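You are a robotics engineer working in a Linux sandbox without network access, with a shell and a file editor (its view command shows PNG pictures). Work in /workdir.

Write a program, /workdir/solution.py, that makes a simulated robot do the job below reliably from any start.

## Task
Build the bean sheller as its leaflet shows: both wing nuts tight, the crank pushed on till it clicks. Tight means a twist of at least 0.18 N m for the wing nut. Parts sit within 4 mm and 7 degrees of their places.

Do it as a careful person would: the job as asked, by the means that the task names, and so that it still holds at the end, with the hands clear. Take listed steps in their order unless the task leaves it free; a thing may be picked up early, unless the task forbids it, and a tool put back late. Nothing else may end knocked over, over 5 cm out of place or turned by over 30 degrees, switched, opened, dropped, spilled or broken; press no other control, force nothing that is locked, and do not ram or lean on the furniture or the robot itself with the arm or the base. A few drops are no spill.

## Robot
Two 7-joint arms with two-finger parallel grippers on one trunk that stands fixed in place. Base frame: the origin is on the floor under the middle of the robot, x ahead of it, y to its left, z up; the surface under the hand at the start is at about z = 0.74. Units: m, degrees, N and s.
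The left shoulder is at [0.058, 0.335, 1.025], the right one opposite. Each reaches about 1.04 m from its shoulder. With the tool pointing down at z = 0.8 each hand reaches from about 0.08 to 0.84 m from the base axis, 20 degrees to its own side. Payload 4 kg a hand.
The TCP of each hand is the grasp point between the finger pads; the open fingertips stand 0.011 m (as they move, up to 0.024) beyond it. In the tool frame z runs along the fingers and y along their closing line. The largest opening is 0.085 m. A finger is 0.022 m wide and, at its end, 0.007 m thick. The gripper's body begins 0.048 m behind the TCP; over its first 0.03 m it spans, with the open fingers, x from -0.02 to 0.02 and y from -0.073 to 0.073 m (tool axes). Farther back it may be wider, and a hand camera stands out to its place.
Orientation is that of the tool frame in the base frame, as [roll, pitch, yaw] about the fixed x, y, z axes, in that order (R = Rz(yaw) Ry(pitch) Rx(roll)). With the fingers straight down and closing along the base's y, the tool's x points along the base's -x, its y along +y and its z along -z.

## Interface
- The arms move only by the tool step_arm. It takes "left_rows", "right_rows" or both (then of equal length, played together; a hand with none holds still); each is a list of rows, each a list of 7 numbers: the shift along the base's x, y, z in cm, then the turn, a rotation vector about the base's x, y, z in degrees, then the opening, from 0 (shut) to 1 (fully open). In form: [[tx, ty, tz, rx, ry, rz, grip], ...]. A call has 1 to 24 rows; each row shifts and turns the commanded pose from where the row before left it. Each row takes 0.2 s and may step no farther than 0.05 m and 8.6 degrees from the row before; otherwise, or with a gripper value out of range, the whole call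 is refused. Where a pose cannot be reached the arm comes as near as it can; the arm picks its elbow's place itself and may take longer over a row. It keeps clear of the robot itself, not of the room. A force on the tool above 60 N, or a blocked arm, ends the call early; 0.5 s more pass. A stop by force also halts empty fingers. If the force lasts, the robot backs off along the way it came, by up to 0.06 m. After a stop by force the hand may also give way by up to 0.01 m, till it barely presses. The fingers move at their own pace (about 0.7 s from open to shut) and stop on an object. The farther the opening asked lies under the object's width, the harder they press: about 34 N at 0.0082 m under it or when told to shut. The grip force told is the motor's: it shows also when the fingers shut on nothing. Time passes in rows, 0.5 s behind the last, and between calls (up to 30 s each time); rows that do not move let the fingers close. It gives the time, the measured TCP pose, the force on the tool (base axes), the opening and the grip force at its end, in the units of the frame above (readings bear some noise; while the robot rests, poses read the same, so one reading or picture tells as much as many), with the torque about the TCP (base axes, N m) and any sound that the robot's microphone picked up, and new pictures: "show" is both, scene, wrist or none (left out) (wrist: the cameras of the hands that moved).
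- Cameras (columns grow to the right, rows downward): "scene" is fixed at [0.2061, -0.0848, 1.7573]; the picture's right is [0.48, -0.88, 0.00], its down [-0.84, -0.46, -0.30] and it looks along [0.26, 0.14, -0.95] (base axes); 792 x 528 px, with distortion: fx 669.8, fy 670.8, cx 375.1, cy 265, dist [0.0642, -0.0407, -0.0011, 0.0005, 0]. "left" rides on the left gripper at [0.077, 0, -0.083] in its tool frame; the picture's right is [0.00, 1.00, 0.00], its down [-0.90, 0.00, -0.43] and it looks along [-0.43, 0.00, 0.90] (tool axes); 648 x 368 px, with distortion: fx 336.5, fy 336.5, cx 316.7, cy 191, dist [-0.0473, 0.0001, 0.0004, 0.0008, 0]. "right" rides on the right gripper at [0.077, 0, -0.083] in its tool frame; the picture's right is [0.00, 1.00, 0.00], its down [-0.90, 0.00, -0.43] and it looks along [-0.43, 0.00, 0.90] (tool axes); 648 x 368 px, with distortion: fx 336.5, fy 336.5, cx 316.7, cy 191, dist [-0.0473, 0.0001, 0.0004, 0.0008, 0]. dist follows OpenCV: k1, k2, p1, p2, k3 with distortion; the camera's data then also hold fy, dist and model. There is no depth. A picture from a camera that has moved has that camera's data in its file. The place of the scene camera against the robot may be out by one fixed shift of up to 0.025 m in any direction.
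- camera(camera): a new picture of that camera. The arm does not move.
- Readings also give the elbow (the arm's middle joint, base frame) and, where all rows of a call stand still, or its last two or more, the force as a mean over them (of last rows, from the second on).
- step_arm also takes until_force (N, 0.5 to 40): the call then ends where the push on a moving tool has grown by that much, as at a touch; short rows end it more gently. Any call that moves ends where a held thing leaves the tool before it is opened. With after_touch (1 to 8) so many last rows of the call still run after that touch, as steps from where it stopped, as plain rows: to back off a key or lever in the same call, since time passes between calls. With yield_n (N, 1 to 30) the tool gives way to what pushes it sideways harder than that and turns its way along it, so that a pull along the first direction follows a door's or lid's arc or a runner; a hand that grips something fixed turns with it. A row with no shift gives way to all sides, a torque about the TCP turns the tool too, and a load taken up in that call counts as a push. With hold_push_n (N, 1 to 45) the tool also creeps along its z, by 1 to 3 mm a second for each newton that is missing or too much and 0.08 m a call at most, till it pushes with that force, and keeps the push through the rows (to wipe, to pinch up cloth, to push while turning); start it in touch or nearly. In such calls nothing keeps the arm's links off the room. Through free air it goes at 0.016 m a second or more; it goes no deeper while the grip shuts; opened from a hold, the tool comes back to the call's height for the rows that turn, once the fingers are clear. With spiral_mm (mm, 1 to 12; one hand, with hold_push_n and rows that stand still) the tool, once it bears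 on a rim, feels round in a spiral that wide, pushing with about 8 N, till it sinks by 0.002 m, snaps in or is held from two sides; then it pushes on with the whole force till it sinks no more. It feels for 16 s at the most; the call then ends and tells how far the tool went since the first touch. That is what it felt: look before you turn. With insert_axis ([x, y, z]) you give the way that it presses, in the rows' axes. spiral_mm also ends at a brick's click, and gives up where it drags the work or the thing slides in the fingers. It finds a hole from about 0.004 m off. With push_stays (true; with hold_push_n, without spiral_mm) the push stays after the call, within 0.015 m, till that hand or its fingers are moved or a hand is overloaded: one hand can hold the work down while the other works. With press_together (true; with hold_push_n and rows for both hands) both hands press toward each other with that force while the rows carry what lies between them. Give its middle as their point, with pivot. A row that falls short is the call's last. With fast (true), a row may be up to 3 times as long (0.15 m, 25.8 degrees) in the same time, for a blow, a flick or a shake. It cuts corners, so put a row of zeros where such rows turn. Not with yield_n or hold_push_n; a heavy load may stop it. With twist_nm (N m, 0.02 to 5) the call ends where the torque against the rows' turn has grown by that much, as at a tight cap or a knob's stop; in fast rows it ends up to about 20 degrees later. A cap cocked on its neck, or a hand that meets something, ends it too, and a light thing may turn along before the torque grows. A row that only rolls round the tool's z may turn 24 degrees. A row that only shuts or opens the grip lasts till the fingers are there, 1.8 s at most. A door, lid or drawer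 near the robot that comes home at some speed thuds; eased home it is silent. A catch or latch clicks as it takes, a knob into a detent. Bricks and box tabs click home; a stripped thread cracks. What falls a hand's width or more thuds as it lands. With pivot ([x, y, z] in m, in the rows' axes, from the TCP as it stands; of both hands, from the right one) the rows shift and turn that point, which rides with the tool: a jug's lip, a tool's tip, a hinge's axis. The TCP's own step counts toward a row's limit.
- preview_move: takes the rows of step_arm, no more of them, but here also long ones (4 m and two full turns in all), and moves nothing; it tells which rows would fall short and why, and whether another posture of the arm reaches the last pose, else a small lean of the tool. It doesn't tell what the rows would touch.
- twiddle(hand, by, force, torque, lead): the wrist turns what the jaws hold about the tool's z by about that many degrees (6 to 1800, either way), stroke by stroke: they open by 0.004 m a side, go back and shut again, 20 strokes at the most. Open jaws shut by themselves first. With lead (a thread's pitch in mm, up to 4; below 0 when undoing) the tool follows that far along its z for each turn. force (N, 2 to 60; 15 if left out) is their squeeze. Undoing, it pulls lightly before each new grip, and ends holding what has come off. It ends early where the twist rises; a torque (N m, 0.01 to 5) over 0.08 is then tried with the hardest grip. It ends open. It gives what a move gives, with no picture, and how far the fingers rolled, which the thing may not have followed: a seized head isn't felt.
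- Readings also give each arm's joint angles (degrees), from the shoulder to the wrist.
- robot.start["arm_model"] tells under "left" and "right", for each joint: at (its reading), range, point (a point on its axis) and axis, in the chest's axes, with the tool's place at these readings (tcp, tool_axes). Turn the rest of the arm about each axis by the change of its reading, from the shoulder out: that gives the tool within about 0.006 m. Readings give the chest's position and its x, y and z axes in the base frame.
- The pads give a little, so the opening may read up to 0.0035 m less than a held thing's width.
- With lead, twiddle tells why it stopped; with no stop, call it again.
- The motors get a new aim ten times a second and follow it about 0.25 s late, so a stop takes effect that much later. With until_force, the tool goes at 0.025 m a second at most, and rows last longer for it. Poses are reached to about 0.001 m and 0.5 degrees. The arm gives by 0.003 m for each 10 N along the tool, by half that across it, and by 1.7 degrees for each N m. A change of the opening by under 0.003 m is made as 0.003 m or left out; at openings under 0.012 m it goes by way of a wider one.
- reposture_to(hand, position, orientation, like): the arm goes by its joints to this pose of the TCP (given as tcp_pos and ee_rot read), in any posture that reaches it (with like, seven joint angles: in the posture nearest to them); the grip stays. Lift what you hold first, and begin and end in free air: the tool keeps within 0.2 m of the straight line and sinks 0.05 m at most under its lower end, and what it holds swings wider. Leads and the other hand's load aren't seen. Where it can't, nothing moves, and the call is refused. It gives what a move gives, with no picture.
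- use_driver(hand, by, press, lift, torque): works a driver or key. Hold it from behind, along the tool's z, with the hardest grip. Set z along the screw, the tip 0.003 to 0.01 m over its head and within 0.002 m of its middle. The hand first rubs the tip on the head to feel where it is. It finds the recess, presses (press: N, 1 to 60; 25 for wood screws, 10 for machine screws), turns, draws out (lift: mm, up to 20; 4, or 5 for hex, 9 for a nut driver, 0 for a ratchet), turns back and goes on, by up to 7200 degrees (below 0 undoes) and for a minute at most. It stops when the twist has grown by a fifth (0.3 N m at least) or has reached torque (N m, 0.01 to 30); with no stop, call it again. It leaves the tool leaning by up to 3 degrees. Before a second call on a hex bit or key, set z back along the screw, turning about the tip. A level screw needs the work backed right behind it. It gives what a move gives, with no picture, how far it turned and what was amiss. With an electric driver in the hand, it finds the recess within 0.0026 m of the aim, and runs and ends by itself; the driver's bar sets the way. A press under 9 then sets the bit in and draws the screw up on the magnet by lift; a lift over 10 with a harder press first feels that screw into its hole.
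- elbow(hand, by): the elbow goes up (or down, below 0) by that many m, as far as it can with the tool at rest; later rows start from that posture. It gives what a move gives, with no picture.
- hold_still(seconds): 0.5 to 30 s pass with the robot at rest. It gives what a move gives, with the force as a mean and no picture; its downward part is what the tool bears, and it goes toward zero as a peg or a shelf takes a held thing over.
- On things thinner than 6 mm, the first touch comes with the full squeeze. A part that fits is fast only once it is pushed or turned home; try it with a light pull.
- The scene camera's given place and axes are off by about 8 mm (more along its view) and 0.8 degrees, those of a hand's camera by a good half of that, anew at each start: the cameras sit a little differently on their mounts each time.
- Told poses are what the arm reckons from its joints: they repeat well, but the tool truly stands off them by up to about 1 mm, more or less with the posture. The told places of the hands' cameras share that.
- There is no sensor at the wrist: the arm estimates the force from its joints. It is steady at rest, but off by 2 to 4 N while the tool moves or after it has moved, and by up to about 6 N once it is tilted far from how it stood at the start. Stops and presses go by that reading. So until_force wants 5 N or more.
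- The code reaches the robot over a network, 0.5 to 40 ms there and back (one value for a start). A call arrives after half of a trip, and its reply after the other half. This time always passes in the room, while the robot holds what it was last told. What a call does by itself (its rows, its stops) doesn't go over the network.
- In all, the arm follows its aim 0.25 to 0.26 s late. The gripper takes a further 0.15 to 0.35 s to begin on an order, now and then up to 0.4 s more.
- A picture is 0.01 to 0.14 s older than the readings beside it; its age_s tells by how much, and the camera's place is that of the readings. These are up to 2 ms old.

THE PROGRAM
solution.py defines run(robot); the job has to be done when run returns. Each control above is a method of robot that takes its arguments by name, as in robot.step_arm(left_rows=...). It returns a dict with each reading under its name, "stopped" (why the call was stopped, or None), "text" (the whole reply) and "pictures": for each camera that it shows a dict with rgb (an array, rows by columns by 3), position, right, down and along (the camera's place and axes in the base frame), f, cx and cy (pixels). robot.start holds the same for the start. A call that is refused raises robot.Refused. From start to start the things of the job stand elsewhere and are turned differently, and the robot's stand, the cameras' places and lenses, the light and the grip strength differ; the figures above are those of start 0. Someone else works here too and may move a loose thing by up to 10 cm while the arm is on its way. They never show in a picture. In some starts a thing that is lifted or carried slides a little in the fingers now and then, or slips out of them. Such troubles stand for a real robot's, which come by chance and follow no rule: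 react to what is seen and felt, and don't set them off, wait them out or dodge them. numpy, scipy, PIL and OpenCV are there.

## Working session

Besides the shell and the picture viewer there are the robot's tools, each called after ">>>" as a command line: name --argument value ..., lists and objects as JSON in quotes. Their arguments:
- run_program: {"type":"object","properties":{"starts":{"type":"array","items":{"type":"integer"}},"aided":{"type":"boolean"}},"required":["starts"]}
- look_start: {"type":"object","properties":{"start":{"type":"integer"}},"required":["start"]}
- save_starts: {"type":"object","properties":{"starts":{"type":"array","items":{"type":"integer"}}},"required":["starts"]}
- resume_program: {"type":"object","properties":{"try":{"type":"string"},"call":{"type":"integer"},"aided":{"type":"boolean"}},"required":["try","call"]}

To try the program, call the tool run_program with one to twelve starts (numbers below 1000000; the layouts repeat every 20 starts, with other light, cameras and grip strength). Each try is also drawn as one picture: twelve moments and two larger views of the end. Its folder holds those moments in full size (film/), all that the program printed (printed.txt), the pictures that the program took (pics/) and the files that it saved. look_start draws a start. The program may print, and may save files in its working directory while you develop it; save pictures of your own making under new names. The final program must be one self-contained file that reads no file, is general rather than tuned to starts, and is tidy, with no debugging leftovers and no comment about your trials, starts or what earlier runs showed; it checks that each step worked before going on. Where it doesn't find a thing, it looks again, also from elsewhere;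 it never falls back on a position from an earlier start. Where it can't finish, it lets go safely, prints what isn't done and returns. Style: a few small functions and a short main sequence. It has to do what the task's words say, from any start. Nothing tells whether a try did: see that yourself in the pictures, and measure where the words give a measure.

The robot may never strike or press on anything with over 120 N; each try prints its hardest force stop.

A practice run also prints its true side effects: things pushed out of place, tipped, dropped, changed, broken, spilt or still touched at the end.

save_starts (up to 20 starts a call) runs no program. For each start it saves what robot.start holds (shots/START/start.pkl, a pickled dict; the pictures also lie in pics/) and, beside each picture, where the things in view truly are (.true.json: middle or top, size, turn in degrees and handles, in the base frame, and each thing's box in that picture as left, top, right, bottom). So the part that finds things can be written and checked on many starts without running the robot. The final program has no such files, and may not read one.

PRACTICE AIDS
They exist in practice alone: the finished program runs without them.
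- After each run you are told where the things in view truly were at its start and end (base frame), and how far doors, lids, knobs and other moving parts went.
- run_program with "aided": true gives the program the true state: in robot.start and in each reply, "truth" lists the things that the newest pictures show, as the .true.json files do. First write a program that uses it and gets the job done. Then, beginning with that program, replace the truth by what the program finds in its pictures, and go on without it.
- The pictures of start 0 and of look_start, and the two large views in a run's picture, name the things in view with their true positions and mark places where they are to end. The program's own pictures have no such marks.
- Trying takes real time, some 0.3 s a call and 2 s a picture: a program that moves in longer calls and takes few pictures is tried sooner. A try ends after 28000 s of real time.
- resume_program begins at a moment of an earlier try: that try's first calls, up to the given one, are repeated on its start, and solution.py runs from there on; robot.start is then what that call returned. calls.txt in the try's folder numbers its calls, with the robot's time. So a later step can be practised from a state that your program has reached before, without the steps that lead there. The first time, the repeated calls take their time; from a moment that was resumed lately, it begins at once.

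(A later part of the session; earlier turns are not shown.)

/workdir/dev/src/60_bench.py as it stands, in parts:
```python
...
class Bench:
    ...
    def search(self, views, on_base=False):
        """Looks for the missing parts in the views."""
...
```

```bash
cd /workdir/runs; ls; cat 023_start36/log.txt | cut -c1-330; grep -n "heard" -r */texts.txt | cut -c1-300 | head -40
```

```text
003_start0
004_start0
005_start0
006_start0
007_start6
008_start20
008_start21
008_start22
008_start23
008_start24
008_start25
008_start27
008_start28
008_start29
008_start30
009_start31
009_start32
009_start33
009_start34
009_start35
009_start36
009_start37
009_start38
009_start39
010_start20
010_start36
010_start37
010_start38
011_start0
011_start21
011_start22
011_start23
011_start24
011_start25
011_start36
011_start37
012_start0
012_start21
012_start22
012_start23
012_start36
012_start6
013_start36
014_start36
015_start36
016_start36
017_start36
018_start36
019_start36
020_start36
021_start36
022_start36
023_start36
[613 1222s] restored /workdir/runs/020_start36/state_0613.pkl
[618 1241s] studied crank 545.15 [0.37 0.26] 545.93 [0.37 0.26] [-0.05  0.46  0.05] TRUE [-0.2 -0.5  0.2] tilt 90 vs 0
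[618 1241s] move crank right 11.9 [-149.61 -204.     14.48    0.1   165.27    0.34] [ -35.31 -100.7    88.16    0.    135.      0.  ] True
[621 1250s] before grasp [ 0.05 -0.12  0.17 -0.19 -0.11 -0.17] 0.45 TRUE [-0.2 -0.5  0. ] tilt 90 vs 0
[628 1260s] gripped 6.5 42.1 [2.1 1.9 1.8] [ 0.23 -0.65  0.61 -0.28  0.16  0.36]
[630 1261s] in hand [-0.42 -0.32  0.67  0.39 -0.98  0.3 ] 0.48 6.5 TRUE [ 0.8 -0.3 -0.2] tilt 90 vs 1
[637 1274s] in hand [ 0.07  0.03 -0.18  0.4   0.14 -0.01] 0.47 6.5 
[637 1274s] base seen [-0.32 -0.48  0.07  0.3  -0.01  0.02] 0.48
[637 1274s] mate seen [ 0.21  0.08  0.03 -0.    0.   -0.04] 0.4
[645 1282s] == saved crank before shaft
[645 1282s] goal [ -0.16 -82.4   87.1    0.29 -30.    -0.1 ]
[646 1284s] sink stopped in row 6 (right hand): the force on the tool changed [  0.12 -15.5   -0.11  -0.09  -0.02  -0.03] [ 1.9 -0.3 -0.9]
[647 1284s] 
[649 1290s] spiral [ 2.94 -2.64 -2.03 -0.9  -1.32 -0.17] [-0.4 -2.7  0.9]
[650 1291s] sink None [ 0.14 -2.61 -0.3  -0.57 -0.02 -0.3 ] [ 0.49 -5.9   2.1 ]
[651 1291s] 
[652 1292s] == saved crank on shaft
[653 1293s] push None [ 0.58 -2.43 -0.57 -0.53 -0.12 -0.37] [-0.51 -7.6   2.8 ] [-10.43  10.99  32.5 ] [ -0.08  19.83 151.05] 6.5
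[654 1293s] [('white roller', [0.555, 0.094, 0.853], 1.0, [0.835, 0.87]), ('top plate', [0.555, 0.089, 0.888], 90.0, [0.884, 0.892])]
[655 1294s] push None [ 0.71 -2.31 -0.53 -0.68 -0.12 -0.62] [-0.21 -9.7   1.7 ] [-10.33  10.99  32.5 ] [ -0.08  19.83 151.05] 6.5
[656 1294s] [('white roller', [0.555, 0.094, 0.853], 1.0, [0.835, 0.87]), ('top plate', [0.555, 0.089, 0.888], 90.0, [0.884, 0.892])]
[657 1295s] push None [ 0.88 -2.2  -1.02 -0.83 -0.22 -0.88] [ -2.12 -11.2    3.9 ] [-10.33  10.99  32.3 ] [  0.02  19.83 151.05] 6.5
[658 1295s] [('white roller', [0.555, 0.094, 0.853], 1.0, [0.835, 0.87]), ('top plate', [0.555, 0.089, 0.888], 90.0, [0.884, 0.892])]
[659 1296s] push None [ 0.84 -1.93 -1.12 -0.97 -0.12 -0.85] [ -3.72 -13.3    2.49] [-10.03  10.99  32.5 ] [  0.12  19.83 151.05] 6.5
[660 1296s] [('white roller', [0.556, 0.094, 0.853], 1.0, [0.835, 0.87]), ('top plate', [0.555, 0.089, 0.888], 90.0, [0.884, 0.892])]
[661 1297s] push None [ 0.89 -1.1  -0.7  -1.21 -0.22 -0.83] [ -4.73 -17.39   4.19] [-9.93 10.99 32.1 ] [  0.12  19.83 151.05] 6.5
[662 1297s] [('white roller', [0.556, 0.094, 0.853], 2.0, [0.835, 0.87]), ('top plate', [0.555, 0.089, 0.888], 90.0, [0.884, 0.892])]
[663 1298s] push None [ 0.99 -0.96 -0.8  -1.26 -0.32 -0.92] [ -5.33 -19.79   5.39] [-9.83 11.19 32.  ] [  0.22  19.83 151.05] 6.5
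[664 1298s] [('white roller', [0.556, 0.094, 0.853], 2.0, [0.835, 0.871]), ('top plate', [0.556, 0.089, 0.888], 90.0, [0.884, 0.892])]
[665 1298s] push None [ 1.04 -0.85 -1.   -1.46 -0.32 -0.97] [ -6.73 -22.59   6.19] [-9.43 11.49 31.9 ] [  0.22  19.93 151.05] 6.5
[666 1298s] [('white roller', [0.556, 0.094, 0.853], 2.0, [0.835, 0.871]), ('top plate', [0.556, 0.089, 0.888], 90.0, [0.884, 0.892])]
[667 1300s] push None [ 1.01 -0.81 -1.19 -1.7  -0.42 -1.11] [ -6.24 -24.69   6.49] [-9.63 11.29 32.  ] [  0.32  19.93 151.05] 6.5
[668 1300s] [('white roller', [0.556, 0.094, 0.853], 2.0, [0.835, 0.871]), ('top plate', [0.556, 0.089, 0.888], 90.0, [0.884, 0.892])]
[669 1300s] push None [ 1.1  -0.72 -1.34 -1.85 -0.32 -1.22] [ -7.04 -26.99   5.89] [-9.23 11.49 31.9 ] [  0.62  20.13 150.95] 6.5
[670 1300s] [('white roller', [0.556, 0.094, 0.853], 2.0, [0.835, 0.871]), ('top plate', [0.556, 0.089, 0.888], 90.0, [0.884, 0.892])]
[671 1301s] push None [ 1.22 -0.61 -1.62 -2.04 -0.42 -1.27] [ -8.64 -29.99   7.59] [-9.23 11.59 31.9 ] [  0.62  20.13 150.95] 6.8
[672 1301s] [('white roller', [0.556, 0.094, 0.853], 3.0, [0.835, 0.871]), ('top plate', [0.556, 0.089, 0.888], 90.0, [0.884, 0.892])]
[673 1302s] push None [ 1.35 -0.7  -1.47 -2.23 -0.32 -1.32] [ -9.05 -30.99   6.79] [-9.23 11.49 31.8 ] [  0.72  20.23 150.95] 6.8
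[674 1302s] [('white roller', [0.556, 0.094, 0.853], 3.0, [0.835, 0.871]), ('top plate', [0.556, 0.089, 0.888], 90.0, [0.884, 0.892])]
[675 1303s] push None [ 1.48 -0.54 -1.5  -2.33 -0.42 -1.34] [-10.15 -33.49   7.29] [-8.93 11.59 31.8 ] [  0.82  20.33 150.95] 6.8
[676 1303s] [('white roller', [0.557, 0.095, 0.853], 3.0, [0.835, 0.871]), ('top plate', [0.556, 0.089, 0.888], 90.0, [0.884, 0.892])]
[677 1304s] push None [ 1.53 -0.44 -1.7  -2.53 -0.42 -1.39] [ -9.65 -35.89   7.49] [-8.83 11.99 31.8 ] [  0.92  20.43 150.95] 6.8
[678 1304s] [('white roller', [0.557, 0.095, 0.853], 3.0, [0.835, 0.872]), ('top plate', [0.556, 0.089, 0.888], 90.0, [0.884, 0.892])]
[679 1305s] push None [ 1.52 -0.19 -1.86 -2.77 -0.42 -1.53] [-11.26 -38.79   8.09] [-8.83 11.99 31.5 ] [  1.02  20.53 150.95] 6.8
[680 1305s] [('white roller', [0.557, 0.095, 0.853], 4.0, [0.835, 0.872]), ('top plate', [0.556, 0.089, 0.888], 90.0, [0.884, 0.892])]
[681 1306s] push None [ 1.66 -0.08 -2.1  -2.96 -0.42 -1.58] [-12.86 -41.68   8.58] [-8.53 12.19 31.5 ] [  1.02  20.63 150.95] 6.8
[682 1306s] [('white roller', [0.557, 0.095, 0.853], 4.0, [0.834, 0.872]), ('top plate', [0.556, 0.089, 0.888], 90.0, [0.884, 0.892])]
[683 1307s] push None [ 1.68  0.07 -2.3  -3.06 -0.52 -1.6 ] [-11.96 -42.79   8.68] [-8.53 12.09 31.4 ] [  1.22  20.83 151.05] 6.8
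[684 1307s] [('white roller', [0.557, 0.095, 0.853], 4.0, [0.834, 0.872]), ('top plate', [0.556, 0.089, 0.888], 90.0, [0.884, 0.892])]
[685 1308s] push None [ 1.97  0.21 -2.75 -3.3  -0.51 -1.74] [-12.77 -45.08   8.88] [-8.33 12.49 31.4 ] [  1.32  20.93 151.05] 7.2
[686 1308s] [('white roller', [0.557, 0.095, 0.853], 4.0, [0.834, 0.873]), ('top plate', [0.556, 0.09, 0.888], 90.0, [0.884, 0.892])]
[687 1309s] push None [ 2.08  0.4  -3.45 -3.45 -0.31 -1.85] [-12.07 -47.19   9.78] [-8.13 12.59 31.4 ] [  1.42  21.13 151.05] 7.2
[688 1309s] [('white roller', [0.557, 0.096, 0.853], 4.0, [0.834, 0.873]), ('top plate', [0.557, 0.09, 0.888], 90.0, [0.884, 0.892])]
[689 1310s] push None [ 2.05  0.52 -4.26 -3.65 -0.31 -2.05] [-10.77 -48.59  10.18] [-8.13 12.79 31.6 ] [  1.52  21.23 151.05] 7.2
[690 1310s] [('white roller', [0.557, 0.096, 0.853], 4.0, [0.834, 0.873]), ('top plate', [0.557, 0.09, 0.888], 90.0, [0.884, 0.892])]
[691 1311s] push None [ 2.03  0.45 -4.94 -3.7  -0.31 -2.13] [ -9.17 -48.39  10.08] [-8.03 13.09 31.5 ] [  1.62  21.33 151.05] 7.2
[692 1311s] [('white roller', [0.557, 0.096, 0.853], 4.0, [0.834, 0.873]), ('top plate', [0.557, 0.09, 0.888], 90.0, [0.884, 0.892])]
[697 1315s] [('white roller', [0.556, 0.095, 0.854], 0.0, [0.836, 0.872]), ('top plate', [0.557, 0.09, 0.888], 90.0, [0.884, 0.892])] [ 0.31  0.25 -0.76 -0.63  0.18 -0.54] [ 0.29 -2.7  -2.3 ]
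[698 1315s] == saved crank clicked
[702 1319s] [('white roller', [0.557, 0.095, 0.853], 0.0, [0.834, 0.871]), ('top plate', [0.557, 0.09, 0.888], 90.0, [0.884, 0.892])]
[703 1320s] SNAG stopped in row 3 (left hand): the held thing left the tool; the commanded pose is now the measured one
023_start36/texts.txt:48:661 step_arm right {} | right joints allow a turn about the tool's z of: [220.0, -130.0] / heard: snap [0.5217, -0.0105, 0.854] [-4.7, -17.4, 4.2] [-0.21, -0.01, -0.14] 0.0065 42.1
```

```bash
cd /workdir/runs; cat 012_start23/log.txt | cut -c1-220 | head -220
```

```text
[11 50s] align left [ 6.08  1.25 -2.56] 0.57
[28 122s] align right [ 6.21  1.12 -0.18] 0.51
[38 172s] leaflet [185.12 -20.41 -25.14] 0.52
[38 172s] found top plate [-170.22  295.33   -5.23   -0.14    0.42    0.04] [0.48 0.92]
[38 172s] found gear guard [152.63 317.58 -15.9  -67.19  73.6  -73.98] [0.34 0.75]
[38 172s] found feed chute [121.88 394.42 -14.71   0.12  -0.53  57.24] [0.32 0.99]
[38 172s] found crank [-120.   -184.78   -3.91   -0.22   -0.11   -0.26] [0.36 0.4 ]
[38 172s] found white roller [-95.63 295.28   5.85  -0.68   0.    -0.05] [0.3  0.92]
[38 172s] found black roller [-25.63 295.42   5.42  -0.74   0.    -0.28] [0.28 0.79]
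[38 172s] found pod pan [-153.34  126.78  -14.25    2.05    0.57  174.64] [0.24 0.75]
[38 172s] found side frame [ 69.82 249.95 -13.91   0.06   0.13   0.1 ] [0.3  0.93]
[38 172s] found side frame [ 69.57 190.29 -13.88   0.14   0.21   0.16] [0.36 0.71]
[38 172s] found red buffer [  23.59 -241.88  -13.97    0.5     0.26 -180.  ] [0.5  0.87]
[38 172s] found red buffer [  19.84 -350.98  -14.13   -0.5     0.5   180.  ] [0.51 0.87]
[38 172s] found brass bearing [  62.96 -150.79  -14.19    0.51    0.28   -4.26] [0.23 0.82]
[38 172s] found brass bearing [ 160.23 -309.96  -26.41   -0.58   -0.32  126.08] [0.2  0.85]
[38 172s] found black bearing [  29.76 -191.05  -13.67    0.37   -0.21  -10.04] [0.26 0.77]
[38 172s] found black bearing [  89.64 -339.9   -13.4    -0.23   -0.22  129.65] [0.23 0.74]
[38 172s] found white bearing [ 161.25 -211.74  -11.57   28.59  -86.9    28.4 ] [0.25 0.73]
[38 172s] found white bearing [ 170.85 -362.89  -26.22    0.06   -0.21   18.71] [0.22 0.65]
[38 172s] found wing nut [-134.25 -108.55   -6.03   61.81   79.11   79.91] [0.27 0.76]
[38 172s] found wing nut [-120.93 -339.98   -7.19   87.78   22.17   22.06] [0.24 0.6 ]
[39 200s] == saved survey
[39 200s] move side frame left 1.5 [  70.06  249.83   96.14 -127.08 -127.29    0.07] [  0.    62.   110.04 127.28 127.28  -0.  ] True
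[43 208s] before grasp [ 0.54 -0.15 -0.31  0.01 -0.14  0.16] 0.28 TRUE [-0.4  0.3  0.2] tilt 0 vs 0
[50 217s] gripped 60.0 34.9 [ 0.1 -1.   2.3] [ 0.    0.09  0.3   0.09 -0.09 -0.3 ]
[52 219s] in hand [-0.75 -0.1   0.71  0.13  0.42  0.36] 0.46 60.0 TRUE [ 1.5 -0.3 -1. ] tilt 0 vs 0
[55 222s] in hand [ 0.01  0.    0.01 -0.06  0.01 -0.02] 0.5 60.0 TRUE [ 0.8 -0.2 -0.8] tilt 0 vs 0
[55 222s] base seen [ 0.25  0.75  0.64  0.22 -0.14  0.01] 0.57
[62 231s] sink stopped in row 12 (left hand): the force on the tool changed [  0.66   0.28 124.06  -0.1   -0.31  -0.18] [ 1.2 -0.  -0.7]
[64 244s] spiral [ 0.39 -0.34 44.66 -0.1  -0.31 -0.18] [ 1.3 -0.3 -0.3]
[66 250s] sink None [-1.05 -0.6  -0.84 -0.3   0.09  0.22] [ 0.49 -2.8  -0.5 ]
[72 256s] seated [ 0.13  0.58 -0.21 -0.35  0.   -0.03] 0.5 -0.16 TRUE [0. 1. 0.] tilt 0 vs 0
[73 257s] == saved 0 side frame
[73 257s] move side frame left 2.8 [ 69.96 192.63  95.83 119.23 119.63 -15.77] [  0.   -59.4  109.7  119.27 119.27 -15.7 ] True
[76 262s] before grasp [ 0.13 -1.4  -0.44  0.21 -0.04 -0.11] 0.39 TRUE [0.2 1.2 0.3] tilt 0 vs 0
[83 271s] gripped 60.0 37.1 [ 3.4  -0.31  1.8 ] [ 0.21  0.14 -0.32 -0.02  0.37 -0.08]
[85 272s] in hand [-0.57 -0.16  0.14 -0.25 -0.1   0.23] 0.48 60.0 TRUE [ 2.  -0.5 -0.7] tilt 0 vs 0
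[89 278s] in hand [ 0.05  0.09 -0.09 -0.09 -0.11  0.02] 0.51 60.0 TRUE [ 1.9  0.1 -1. ] tilt 1 vs 1
[89 278s] base seen [-0.47 -0.36  0.64 -0.03  0.02  0.06] 0.6
[99 301s] sink None [ 0.5   0.41 -0.64 -0.   -0.25  0.37] [ 2.69 -3.31  1.4 ]
[105 316s] seated [-0.78  0.31 -0.36  0.11 -0.01  0.71] 0.53 -0.34 TRUE [-1.  1.  0.] tilt 0 vs 0
[106 317s] == saved 1 side frame
[106 317s] move brass bearing right 7.4 [ 159.95 -309.97    2.5    81.4   160.02    0.41] [ -0.    62.    95.91 180.     0.     0.  ] True
[110 351s] before grasp [-0.11 -0.28 -0.09 -0.15 -0.05  1.76] 0.29 TRUE [-0.   0.2  0.5] tilt 0 vs 1
[117 360s] gripped 23.9 34.3 [ 0.5 -0.7  0.6] [-0.57 -0.26  0.03 -0.29 -0.11 -0.05]
[119 362s] in hand [-0.57  0.08  0.62  0.18 -1.34  0.19] 0.41 23.9 TRUE [ 1.7  1.  -1.2] tilt 0 vs 2
[123 374s] in hand [-0.01  0.09  0.27  0.16  0.53 -0.31] 0.39 23.9 TRUE [ 1.7 -0.3 -1.2] tilt 2 vs 0
[123 374s] base seen [-0.33 -0.11  0.38  0.16 -0.22 -0.07] 0.49
[123 374s] mate seen [ 0.1   0.6   0.   -0.12 -0.04 -0.01] 0.66
[131 387s] sink None [-0.21 -0.35  0.72  0.01 -0.34 -0.3 ] [ 1.  -0.8  1.3]
[132 388s] nudge False [-0.13  0.75 -0.48 -0.19  0.26  0.1 ] [-1.31 -3.4   1.3 ]
[133 389s] nudge False [-0.13  0.96 -1.88  0.21 -0.14  0.  ] [ 0.79 -2.8   0.1 ]
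[134 390s] sink None [ 0.07  0.   -1.48 -0.09  0.06 -0.1 ] [-0.11 -3.6  -1.3 ]
[141 402s] seated [-0.12  1.41  0.52 -1.58 -0.27 -0.44] 0.33 0.92 TRUE [0. 2. 0.] tilt 0 vs 0
[142 403s] == saved 2 brass bearing
[142 403s] move brass bearing right 7.1 [  63.1  -151.05   14.71 -179.37    6.67    0.45] [ -0.   -62.    95.91 180.     0.     0.  ] True
[146 415s] before grasp [-0.76 -0.27 -0.13 -0.08  0.27 -0.27] 0.3 TRUE [0.7 0.1 0.3] tilt 0 vs 1
[153 424s] gripped 23.9 37.3 [ 0.8 -1.3  1.5] [ 0.2   0.48 -0.   -0.11  0.07 -0.12]
[155 426s] in hand [-0.53  0.09  0.39  0.22  0.8  -0.12] 0.41 23.9 TRUE [ 1.3 -0.5 -0.3] tilt 0 vs 1
[159 430s] in hand [-0.29  0.05  0.16  0.13  1.37  0.06] 0.41 23.9 TRUE [ 1.  -0.3 -1.1] tilt 0 vs 1
[159 430s] base seen [-0.08 -0.32  0.52 -0.15 -0.02  0.05] 0.44
[159 430s] mate seen [ 0.61 -0.69  0.01 -0.09  0.01  0.75] 0.69
[167 443s] sink None [-0.34  0.11 -0.49  0.11 -0.25 -0.33] [ 1.3 -0.7  1.6]
[168 444s] nudge False [ 0.7  -1.43 -1.59 -0.29 -0.35  0.28] [0.1 2.1 2.5]
[169 445s] nudge False [ 0.38 -1.41 -1.78  0.11  0.25 -0.23] [ 0.6 -0.2  1.5]
[170 446s] sink None [-0.41 -0.6   0.23  0.11  0.25 -0.23] [ 1.1 -0.7  0.6]
[176 456s] seated [-0.12  0.62 -0.2  -0.32  0.8   0.35] 0.34 0.06 TRUE [0. 1. 0.] tilt 0 vs 0
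[177 457s] == saved 3 brass bearing
[177 457s] move black roller left 0.8 [-25.6  301.55  15.29 127.22 126.59  -0.83] [  0.     6.    65.95 127.28 127.28  -0.  ] True
[181 465s] before grasp [ 0.43 -1.22 -0.83  0.53 -0.03  0.11] 0.33 TRUE [-0.8  0.8  1.5] tilt 90 vs 0
[188 474s] gripped 28.9 41.2 [ 2.5  -0.31  0.1 ] [ 0.64  0.47 -0.06 -0.19 -0.31 -0.23]
[190 476s] in hand [-0.51 -0.07  0.08 -0.    0.61  0.04] 0.36 28.9 TRUE [ 1.4 -0.4 -1.5] tilt 90 vs 0
[194 482s] in hand [-0.   -0.01 -0.15  0.08  0.3  -0.07] 0.36 28.9 TRUE [ 1.5 -0.3 -1. ] tilt 90 vs 0
[194 482s] base seen [-0.03  0.03  0.58  0.14  0.04 -0.05] 0.57
[202 494s] sink None [ 0.13  0.29 -1.49  0.05 -0.19  0.14] [ 1.1 -0.5 -0.9]
[203 496s] nudge False [ 0.1   1.85 -2.07 -0.15  0.31 -0.27] [ 2.6  -0.71 -0.9 ]
[204 497s] nudge False [ 0.49 -1.81 -1.48  0.05  0.01  0.14] [ 0.1 -0.3 -1.8]
[205 498s] nudge False [ 0.1  -0.23 -0.77 -0.05  0.01  0.14] [ 1.  -1.3 -2. ]
[206 499s] sink None [ 0.1  -0.22 -1.99  0.05  0.01  0.14] [ 0.8 -1.  -1.5]
[212 506s] seated [ 0.23  0.23 -1.41  0.41 -0.56 -0.39] 0.38 -0.62 TRUE [0. 1. 0.] tilt 90 vs 0
[213 507s] == saved 4 black roller
[213 507s] move white bearing right 1.8 [ 170.73 -362.95   11.18  -29.22  177.4     0.09] [   0.     62.     99.41 -180.      0.      0.  ] True
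[217 515s] before grasp [-0.07 -0.37  0.18 -0.02 -0.05 -0.46] 0.42 TRUE [ 0.3  0.3 -0.5] tilt 0 vs 0
[224 525s] gripped 23.9 36.8 [1.4 0.4 0.7] [-0.06  0.12  0.39 -0.   -0.05  0.05]
[226 526s] in hand [-0.1  -0.01 -0.21 -0.11 -0.05 -0.33] 0.47 23.9 TRUE [-0.6 -0.2 -0.1] tilt 0 vs 0
[230 536s] in hand [ 0.04  0.01  0.13 -0.04  0.67 -0.07] 0.48 23.9 TRUE [ 0.4 -0.1 -0.3] tilt 0 vs 1
[230 536s] base seen [-0.48 -0.13  0.06  0.25 -0.27 -0.06] 0.45
[230 536s] mate seen [ 0.71  0.76 -0.   -0.09  0.03 -0.14] 0.64
[238 549s] sink None [-0.28 -0.12 -1.12 -0.09  0.28  0.29] [ 0.9 -0.6  3.5]
[239 550s] nudge False [-0.37 -0.89 -1.12  0.11  0.28  0.19] [ 1.09 -2.8   2.8 ]
[240 551s] nudge False [ 0.21 -0.96 -1.82  0.01 -0.31 -0.31] [ 1.89 -4.2   2.6 ]
[241 552s] sink None [ 0.65  0.01 -0.52  0.11  0.08  0.19] [ 1.59 -3.4   0.9 ]
[248 563s] seated [ 0.18  1.4  -0.55  0.02 -0.28 -0.07] 0.39 -0.47 TRUE [ 0.   2.  -0.5] tilt 0 vs 0
[249 564s] == saved 5 white bearing
[249 564s] move white bearing right 16.2 [ 147.23 -222.08    1.73 -146.8   -48.21  -61.13] [-13.37 -62.    91.37  -0.   135.    -0.  ] True
[254 604s] before grasp [-0.14 -0.5   0.22  0.15  0.13 -0.38] 0.36 TRUE [ 0.3  0.5 -0.6] tilt 90 vs 90
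[261 614s] gripped 23.9 41.1 [ 2.  -0.9  0.4] [ 0.07  0.05 -0.   -0.32 -0.12  0.01]
[263 616s] in hand [-0.56  0.03 -0.17  0.11 -5.18 -0.1 ] 0.36 23.9 TRUE [ 0.8 -0.2  1.3] tilt 90 vs 85
[273 633s] in hand [-0.17  0.36  0.66  0.19  1.75 -0.1 ] 0.37 23.9 TRUE [1.1 0.1 0.5] tilt 174 vs 2
[273 633s] base seen [ 0.37 -0.39 -0.27 -0.1  -0.35  0.07] 0.38
[273 633s] mate seen [-0.57 -0.52  0.06 -0.07 -0.18 -0.15] 0.46
[280 640s] sink stopped in row 3 (right hand): the force on the tool changed [  0.13   0.29 -15.1    0.11   0.36   0.29] [-1.7 -1.9  0.6]
[282 656s] spiral [-1.92  0.67 10.02  0.79  1.06 -1.22] [0.4 0.3 2.4]
[283 658s] sink None [ 0.71  0.36  0.74 -0.03 -0.24 -0.18] [ 1.2 -1.2 -0.8]
[284 659s] nudge False [0.27 0.65 0.6  0.12 0.36 0.09] [1.2 2.7 1.4]
[285 660s] nudge False [ 0.42  0.6   0.85  0.04  0.16 -0.05] [2.41 3.9  0.6 ]
[286 661s] sink None [ 0.46 -0.42  0.89 -0.03 -0.04 -0.08] [3.31 3.69 0.4 ]
[293 671s] seated [ 0.25 -1.36 30.63 -0.52 -0.81 -0.57] 0.4 30.94 TRUE [ 0.  -1.  30.5] tilt 180 vs 0
[294 672s] == saved 6 white bearing
[294 672s] move white roller left 0.8 [-95.63 301.4   15.73 127.   126.88  -0.75] [  0.     6.    96.95 127.28 127.28  -0.  ] True
[298 680s] before grasp [ 0.68 -0.77 -0.71  0.92 -0.01 -0.01] 0.35 TRUE [-1.   0.5  0.9] tilt 90 vs 0
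[305 689s] gripped 28.9 40.9 [ 1.5 -0.9  0.8] [-1.12  0.43  0.46  0.39 -0.05 -0.02]
[307 691s] in hand [-1.1  -0.09  1.14 -0.22 -1.   -0.06] 0.4 28.9 TRUE [ 2.1 -0.6 -2.1] tilt 90 vs 1
[311 697s] in hand [ 0.12 -0.02 -0.37 -0.14 -0.08 -0.05] 0.35 28.9 TRUE [ 1.7  0.5 -1.3] tilt 91 vs 0
[311 697s] base seen [ 0.12 -0.31  0.38  0.19 -0.08 -0.01] 0.56
[319 708s] sink None [-0.48 -0.14 -0.81  0.01  0.09  0.18] [ 2.8  -0.71 -1.4 ]
[320 709s] nudge False [ 0.14  1.79 -1.18 -0.39 -0.01  0.17] [ 0.8 -0.6  0.3]
[321 711s] nudge False [ 0.55 -1.06 -1.3  -0.09 -0.31 -0.23] [1.3 2.4 2.6]
[322 712s] nudge False [-0.5  -1.27 -1.29 -0.19  0.09  0.08] [3.61 2.69 1.9 ]
[323 713s] sink None [-0.01 -1.11 -1.47 -0.39  0.09 -0.12] [2.  0.1 3.4]
[329 720s] seated [ 0.1   0.19 -0.41  0.66 -0.1  -0.24] 0.35 0.76 TRUE [0. 1. 0.] tilt 90 vs 0
[330 721s] == saved 7 white roller
[330 721s] move black bearing right 5.0 [  89.51 -339.95   16.5  -162.74   76.5    -0.29] [   0.     62.    125.91 -180.      0.      0.  ] True
[334 735s] before grasp [-0.51  0.11 -0.13  0.14 -0.14 -0.5 ] 0.33 TRUE [ 0.9 -0.2 -0.5] tilt 0 vs 0
[341 744s] gripped 23.9 34.4 [ 0.8 -0.9  0.5] [-0.44  0.09 -0.2  -0.28  0.16 -0.25]
[343 746s] in hand [-0.14  0.03  0.31  0.16 -0.59 -0.  ] 0.41 23.9 TRUE [ 1.2 -1.2  0.4] tilt 0 vs 1
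[347 750s] in hand [ 0.04  0.04  0.19  0.07 -0.14 -0.15] 0.33 23.9 TRUE [ 0.7  0.  -0.4] tilt 1 vs 0
[347 750s] base seen [-0.79 -0.23  0.36  0.26 -0.27 -0.07] 0.47
[347 750s] mate seen [ 0.72  0.72 -0.   -0.13  0.03  0.18] 0.56
[354 760s] sink None [-0.31  0.65 -0.38  0.3   0.03 -0.07] [0.9 0.6 1.3]
[355 761s] nudge False [ 0.04 -0.96 -1.08 -0.1  -0.07 -0.06] [ 0.5 -2.3  2.2]
[356 762s] nudge False [ 0.04 -0.96 -1.08 -0.1  -0.07 -0.06] [ 0.49 -2.8   2.5 ]
[357 763s] sink None [ 0.14 -0.06 -0.88 -0.1  -0.07 -0.16] [ 0.89 -2.8   1.2 ]
[363 773s] seated [ 0.54  0.78 -0.29  0.81  0.95 -0.49] 0.33 0.11 TRUE [1. 1. 0.] tilt 0 vs 0
[364 774s] == saved 8 black bearing
[364 774s] move black bearing right 4.6 [  29.63 -191.23   16.23 -178.94   15.72   -0.33] [ -0.   -62.   122.91 180.     0.     0.  ] True
[369 785s] before grasp [-0.54  0.08 -0.21  0.1   0.29 -0.08] 0.33 TRUE [ 0.8  0.1 -0.1] tilt 0 vs 0
[376 795s] gripped 23.9 37.3 [-0.2 -0.5  0.8] [-0.43  0.37 -1.15  0.25 -0.07 -0.21]
[378 796s] in hand [-0.17 -0.02  0.33 -0.13 -1.88  0.1 ] 0.35 23.9 TRUE [ 1.1 -0.4 -0.4] tilt 0 vs 2
[381 800s] in hand [-0.52 -0.01 -0.7   0.04  4.17  0.02] 0.35 23.9 TRUE [ 1.  -0.3  0.1] tilt 2 vs 4
[381 800s] base seen [-0.96 -0.37  0.33 -0.11 -0.13 -0.07] 0.39
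[381 800s] mate seen [ 0.05  0.21  0.   -0.17 -0.06  0.06] 0.62
[388 809s] sink None [-0.38  0.19 -0.22  0.06 -0.13 -0.22] [ 1.6 -0.8  1.8]
[389 811s] nudge False [-0.09 -0.66 -1.32  0.36 -0.13  0.26] [0.1 1.2 2.3]
[390 812s] nudge False [-0.2  -0.62 -1.61  0.06  0.27  0.38] [0.4 2.  3.6]
[391 812s] sink None [-0.3   0.22 -1.41 -0.24  0.27 -0.11] [1.3 2.5 0.3]
[397 822s] seated [ 0.12 -1.17  0.11 -0.82  1.64  0.35] 0.28 0.69 TRUE [ 0. -1.  0.] tilt 0 vs 0
[398 823s] == saved 9 black bearing
[398 823s] move red buffer right 6.8 [  23.4  -241.98   21.3   -46.5   173.53    0.12] [   0.     62.    141.27    0.   -180.      0.  ] True
[401 829s] before grasp [ 0.29 -0.02 -0.01  0.27 -0.07 -2.79] 0.5 TRUE [ 0.2 -0.  -0. ] tilt 0 vs 1
[408 839s] gripped 14.1 25.0 [2.  0.2 2. ] [ 0.1  -0.17 -0.09 -0.23 -0.11  0.02]
[410 840s] in hand [ 0.01 -0.12 -0.32 -0.01  0.57  0.07] 0.44 14.1 TRUE [-0.5 -0.4  0.3] tilt 0 vs 0
[414 860s] in hand [-0.03  0.03 -0.05  0.34  1.37 -0.09] 0.44 14.1 TRUE [-0.   0.1  0.2] tilt 0 vs 1
[414 860s] base seen [ 0.16 -0.17  0.46  0.12 -0.   -0.01] 0.51
[414 860s] mate seen [-0.7  -0.61  0.    0.   -0.   -0.46] 0.26
[422 869s] sink stopped in row 6 (right hand): the force on the tool changed [ 0.16  0.77  4.84  0.17 -0.04 -0.22] [ 1.4 -0.8  1.4]
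[424 873s] spiral [ 0.1  -0.78 -0.85  0.57  0.26 -0.1 ] [1.1 0.6 3. ]
[425 874s] sink None [-0.15  0.73 -0.06 -0.03  0.16 -0.11] [-1.  -0.7  0.1]
[431 882s] seated [ 0.94  0.61  4.5   0.24 -1.96 -0.16] 0.48 4.79 TRUE [1. 1. 5.] tilt 2 vs 0
[432 884s] == saved 10 red buffer
[432 884s] move red buffer right 6.8 [  19.65 -350.78   21.14  155.78  -89.94    0.69] [   0.    -62.    141.27    0.   -180.      0.  ] True
[436 895s] before grasp [-0.63  0.05 -0.01  0.24  0.1   4.82] 0.49 TRUE [ 0.8 -0.1  0.1] tilt 0 vs 0
[443 904s] gripped 13.7 26.7 [ 1.  -0.7  2.2] [ 0.52 -0.67  0.17 -0.37  0.21  0.43]
[445 906s] in hand [-0.21 -0.03  0.52  0.19 -1.12 -0.09] 0.44 13.7 TRUE [ 1.1 -0.6 -0.5] tilt 0 vs 1
[449 918s] in hand [-0.25  0.04 -0.1   0.26  1.35 -0.09] 0.45 13.7 TRUE [-0.4  0.2 -0.1] tilt 1 vs 1
[449 918s] base seen [-0.09 -0.36  0.96 -0.17  0.09  0.01] 0.48
[449 918s] mate seen [-0.13 -1.   -0.01  0.03  0.   -0.33] 0.42
[457 928s] sink None [-0.37  0.08  2.81  0.37 -0.01 -0.2 ] [ 0.6 -0.6  4.8]
[459 936s] spiral [-0.26 -1.3  -3.31 -0.42  0.31 -1.8 ] [ 1.1 -0.2  3. ]
[460 937s] sink None [-0.5   0.18  0.1  -0.13  0.1   0.  ] [ 1.2 -0.3  0.1]
[467 958s] seated [-0.14 -1.04  0.01 -1.51 -0.    0.01] 0.46 0.23 TRUE [0. 0. 1.] tilt 0 vs 0
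[468 959s] == saved 11 red buffer
[468 959s] move pod pan right 4.6 [-177.93  129.34   19.57 -132.56 -120.74    1.9 ] [  89.9     0.     33.25  127.28 -127.28    0.  ] True
[473 972s] before grasp [ 0.37 -0.55 -0.33  0.16  0.05  0.19] 0.21 TRUE [ 0.6 -0.3  0.6] tilt 0 vs 2
[480 982s] gripped 2.7 36.8 [ 0.5 -0.3  1.9] [-0.14  0.17 -0.18 -0.33 -0.32  0.26]
[482 983s] in hand [-1.07  0.25  0.6  -0.03 -0.51  0.3 ] 0.3 2.7 TRUE [ 1.7 -0.7 -0.7] tilt 1 vs 2
[486 996s] in hand [ 0.12 -0.25 -0.08 -0.75 -0.11 -0.56] 0.36 2.7 TRUE [ 0.2 -0.6 -0.5] tilt 1 vs 1
[486 996s] base seen [ 0.28 -0.42  0.89 -0.07 -0.04  0.11] 0.34
[493 1004s] sink None [ 0.48  0.49 -0.27  0.39  0.21  0.24] [ 1.6 -0.8  2.3]
[494 1005s] nudge False [ 0.56  0.79 -0.61  0.09 -0.09 -0.16] [ 1.99 -3.8   5.2 ]
[495 1007s] nudge False [ 0.38  0.6  -0.79  0.29 -0.29 -0.16] [ 2.6  -0.41  5.3 ]
[496 1008s] nudge False [ 0.4   0.61 -0.86  0.29  0.01 -0.16] [3.4  2.29 5.2 ]
[497 1009s] sink None [ 0.28  0.34 -0.48 -0.11  0.21  0.14] [3.2  1.89 5.9 ]
[503 1015s] seated [ 0.63 -1.69  1.8  -0.91 -0.34  0.11] 0.34 2.66 TRUE [ 0.6 -1.   0. ] tilt 0 vs 0
[504 1016s] == saved 12 pod pan
[504 1016s] move feed chute left 1.1 [ 121.42  394.02   53.26 -157.91  -86.16   -0.79] [-51.9    0.    67.97 180.     0.     0.  ] True
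[508 1026s] before grasp [ 1.25 -0.64 -0.45 -0.71  0.03  0.28] 0.37 TRUE [-1.   0.5  0.6] tilt 0 vs 1
[515 1036s] gripped 55.9 41.4 [ 0.4 -0.3  0.4] [-0.4  -0.7  -0.2  -0.   -0.16  0.06]
[517 1038s] in hand [-0.62 -0.02 -0.09  0.61  0.24 -0.01] 0.47 55.9 TRUE [ 0.3 -0.7 -1. ] tilt 0 vs 0
[521 1044s] in hand [-0.02 -0.06  0.12 -0.01  0.64  0.15] 0.39 55.9 TRUE [ 0.8  0.2 -1.6] tilt 0 vs 1
[521 1044s] base seen [-0.1   0.01 -0.44  0.02 -0.16 -0.01] 0.31
[528 1053s] sink None [ 0.36 -0.3  -0.73 -0.03 -0.24  0.25] [-0.4 -0.1  2.6]
[535 1065s] seated [-0.14 -0.51 -0.58  0.82 -0.37  0.17] 0.4 0.0 TRUE [-0.4 -1.  -0.5] tilt 0 vs 0
[536 1066s] == saved 13 feed chute
[536 1066s] move top plate left 1.9 [-170.1   295.37   11.75 -127.09 -127.18    0.62] [  0.     0.   134.97 127.28 127.28  -0.  ] True
[540 1071s] before grasp [ 0.53 -0.35 -0.25  0.17 -0.07 -0.08] 0.57 TRUE [-0.3  0.   0.5] tilt 0 vs 0
[547 1081s] gripped 55.9 34.2 [ 1.2 -0.7  0.3] [-0.33 -0.15 -0.53 -0.17  0.25  0.  ]
[549 1082s] in hand [-0.26 -0.09  0.13  0.01 -0.12 -0.03] 0.57 55.9 TRUE [ 0.8 -0.2 -0.9] tilt 0 vs 0
[553 1089s] in hand [-0.03  0.03 -0.35 -0.06 -0.11  0.04] 0.54 55.9 TRUE [0.3 0.7 0.4] tilt 0 vs 0
[553 1089s] base seen [0.15 0.08 0.25 0.1  0.   0.04] 0.57
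[560 1099s] sink stopped in row 15 (left hand): the force on the tool changed [ 0.1   0.66  1.93  0.55 -0.08 -0.39] [ 0.1 -0.6  0.1]
[566 1106s] seated [-0.04  0.54  1.78  1.68 -0.25 -0.27] 0.5 4.07 TRUE [0. 1. 2.] tilt 1 vs 0
[567 1107s] == saved 14 top plate
```

```bash
cd /workdir/runs; grep -n "SNAG\|gone" */log.txt | cut -c1-220; echo; grep -h "in hand" 01[012]*/log.txt | awk '{print}' | python3 -c "
import sys,re,numpy as np
V=[]
for l in sys.stdin:
    m=re.search(r'in hand \[([^\]]*)\] ([\d.]+)',l);v=np.array(m.group(1).split(),float);V.append(np.r_[v,float(m.group(2))])
    if np.abs(v[:3]).max()>2.5 or np.abs(v[3:]).max()>6: print(l.strip())
print(len(V))
"; ls 012_start0; cat 012_start0/printed.txt | head
```

```text
010_start20/log.txt:49:[106 337s] SNAG the side frame does not go in
010_start36/log.txt:134:[377 815s] SNAG the red buffer is not between the fingers
010_start37/log.txt:47:[105 329s] SNAG the side frame does not go in
010_start38/log.txt:114:[316 608s] SNAG there is no way to take the black bearing
011_start0/log.txt:91:[251 597s] SNAG stopped in row 4 (left hand): the held thing left the tool; the commanded pose is now the measured one
011_start21/log.txt:47:[115 360s] SNAG the brass bearing is not between the fingers
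011_start21/log.txt:48:[127 401s] gone brass bearing
011_start21/log.txt:115:[324 738s] SNAG the left hand fell short
011_start22/log.txt:111:[305 693s] SNAG the left hand fell short
011_start23/log.txt:98:[263 614s] SNAG stopped in row 5 (right hand): the force on the tool changed by as much as was asked; the commanded pose now lies on the row's line, as far along as the tool got
011_start23/log.txt:99:[264 614s] SNAG stuck with load
011_start25/log.txt:93:[248 580s] SNAG no clear way for the left hand
011_start25/log.txt:94:[249 580s] SNAG stuck with load
011_start37/log.txt:59:[138 351s] SNAG there is no way to take the brass bearing
012_start0/log.txt:161:[437 876s] SNAG the red buffer is not between the fingers
012_start0/log.txt:165:[458 942s] SNAG the red buffer is not between the fingers
012_start0/log.txt:182:[517 1076s] SNAG the pod pan has left the fingers
012_start0/log.txt:200:[580 1197s] SNAG the feed chute has left the fingers
012_start22/log.txt:163:[432 887s] SNAG the red buffer is not between the fingers
012_start22/log.txt:164:[443 934s] gone red buffer
012_start6/log.txt:37:[84 243s] SNAG no clear way for the left hand
013_start36/log.txt:4:[581 1160s] SNAG the wing nut is not where it was
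013_start36/log.txt:7:[596 1225s] SNAG the wing nut is not where it was
013_start36/log.txt:10:[610 1275s] SNAG the wing nut is not where it was
013_start36/log.txt:27:[672 1401s] SNAG the wing nut has left the fingers
017_start36/log.txt:4:[582 1186s] SNAG the wing nut is not where it was
017_start36/log.txt:7:[596 1271s] SNAG the wing nut is not where it was
017_start36/log.txt:10:[610 1348s] SNAG the wing nut is not where it was
017_start36/log.txt:13:[624 1425s] SNAG the wing nut is not where it was
017_start36/log.txt:16:[638 1502s] SNAG the wing nut is not where it was
017_start36/log.txt:19:[652 1579s] SNAG the wing nut is not where it was
017_start36/log.txt:22:[666 1656s] SNAG the wing nut is not where it was
017_start36/log.txt:25:[680 1733s] SNAG the wing nut is not where it was
017_start36/log.txt:26:[691 1774s] SNAG the wing nut could not be fitted
018_start36/log.txt:7:[599 1250s] SNAG the wing nut is not between the fingers
018_start36/log.txt:8:[614 1305s] gone wing nut
018_start36/log.txt:14:[631 1400s] SNAG the wing nut is not between the fingers
018_start36/log.txt:18:[658 1525s] SNAG the wing nut is not between the fingers
018_start36/log.txt:19:[672 1586s] gone wing nut
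018_start36/log.txt:20:[672 1586s] gone wing nut
018_start36/log.txt:29:[695 1680s] SNAG the wing nut does not sit in the fingers as it should
018_start36/log.txt:33:[713 1792s] SNAG no clear way for the left hand
018_start36/log.txt:35:[726 1869s] SNAG no clear way for the left hand
018_start36/log.txt:37:[738 1939s] SNAG no clear way for the left hand
018_start36/log.txt:39:[750 2010s] SNAG no clear way for the left hand
018_start36/log.txt:40:[761 2050s] SNAG the wing nut could not be fitted
019_start36/log.txt:17:[617 1279s] SNAG the gear guard does not go in
020_start36/log.txt:15:[623 1251s] SNAG stopped in row 11 (right hand): the force on the tool changed by as much as was asked; the commanded pose now lies on the row's line, as far along as the tool got
022_start36/log.txt:38:[693 1329s] SNAG stopped in row 2 (right hand): the held thing left the tool; the commanded pose is now the measured one
023_start36/log.txt:61:[703 1320s] SNAG stopped in row 3 (left hand): the held thing left the tool; the commanded pose is now the measured one

[403 911s] in hand [-5.92  0.03  8.08  0.15  2.4   0.  ] 0.34 14.1
[441 1000s] in hand [-4.68  0.11  6.    0.12  1.72  0.01] 0.36 14.4
[468 1042s] in hand [-2.99  0.46  2.21 -0.36 -1.25 -0.11] 0.28 2.9
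[262 612s] in hand [-3.9   0.16  1.08 -0.17 10.28 -0.21] 0.32 23.9
[248 580s] in hand [-1.18  0.08  1.57 -0.22  7.02 -0.13] 0.51 28.1
[396 894s] in hand [-5.79 -0.19  8.99 -0.01 -0.57 -0.02] 0.44 14.4
[433 989s] in hand [-4.54 -0.    6.01 -0.28  1.52  0.02] 0.39 14.0
[88 243s] in hand [ 0.08 -0.02  4.45  0.29  0.01  0.25] 0.52 60.0
[546 1143s] in hand [-0.1  -0.25  3.76 -0.42 -0.05 -0.35] 0.4 2.9 TRUE [ 0.8 -0.9 -1.2] tilt 1 vs 0
[84 243s] in hand [ 0.09  0.08 15.74  0.07 -0.06 -0.11] 0.48 60.1 TRUE [ 0.9 -0.3 -1.5] tilt 0 vs 0
359
calls.txt
film
film.png
log.txt
pics
printed.txt
shots.pkl
solution.py
state_0039.pkl
state_0072.pkl
state_0104.pkl
state_0140.pkl
state_0177.pkl
state_0214.pkl
state_0250.pkl
state_0288.pkl
state_0325.pkl
state_0359.pkl
state_0393.pkl
state_0427.pkl
state_0504.pkl
state_0567.pkl
state_0623.pkl
state_0659.pkl
texts.txt
cpu 116.875299721
```

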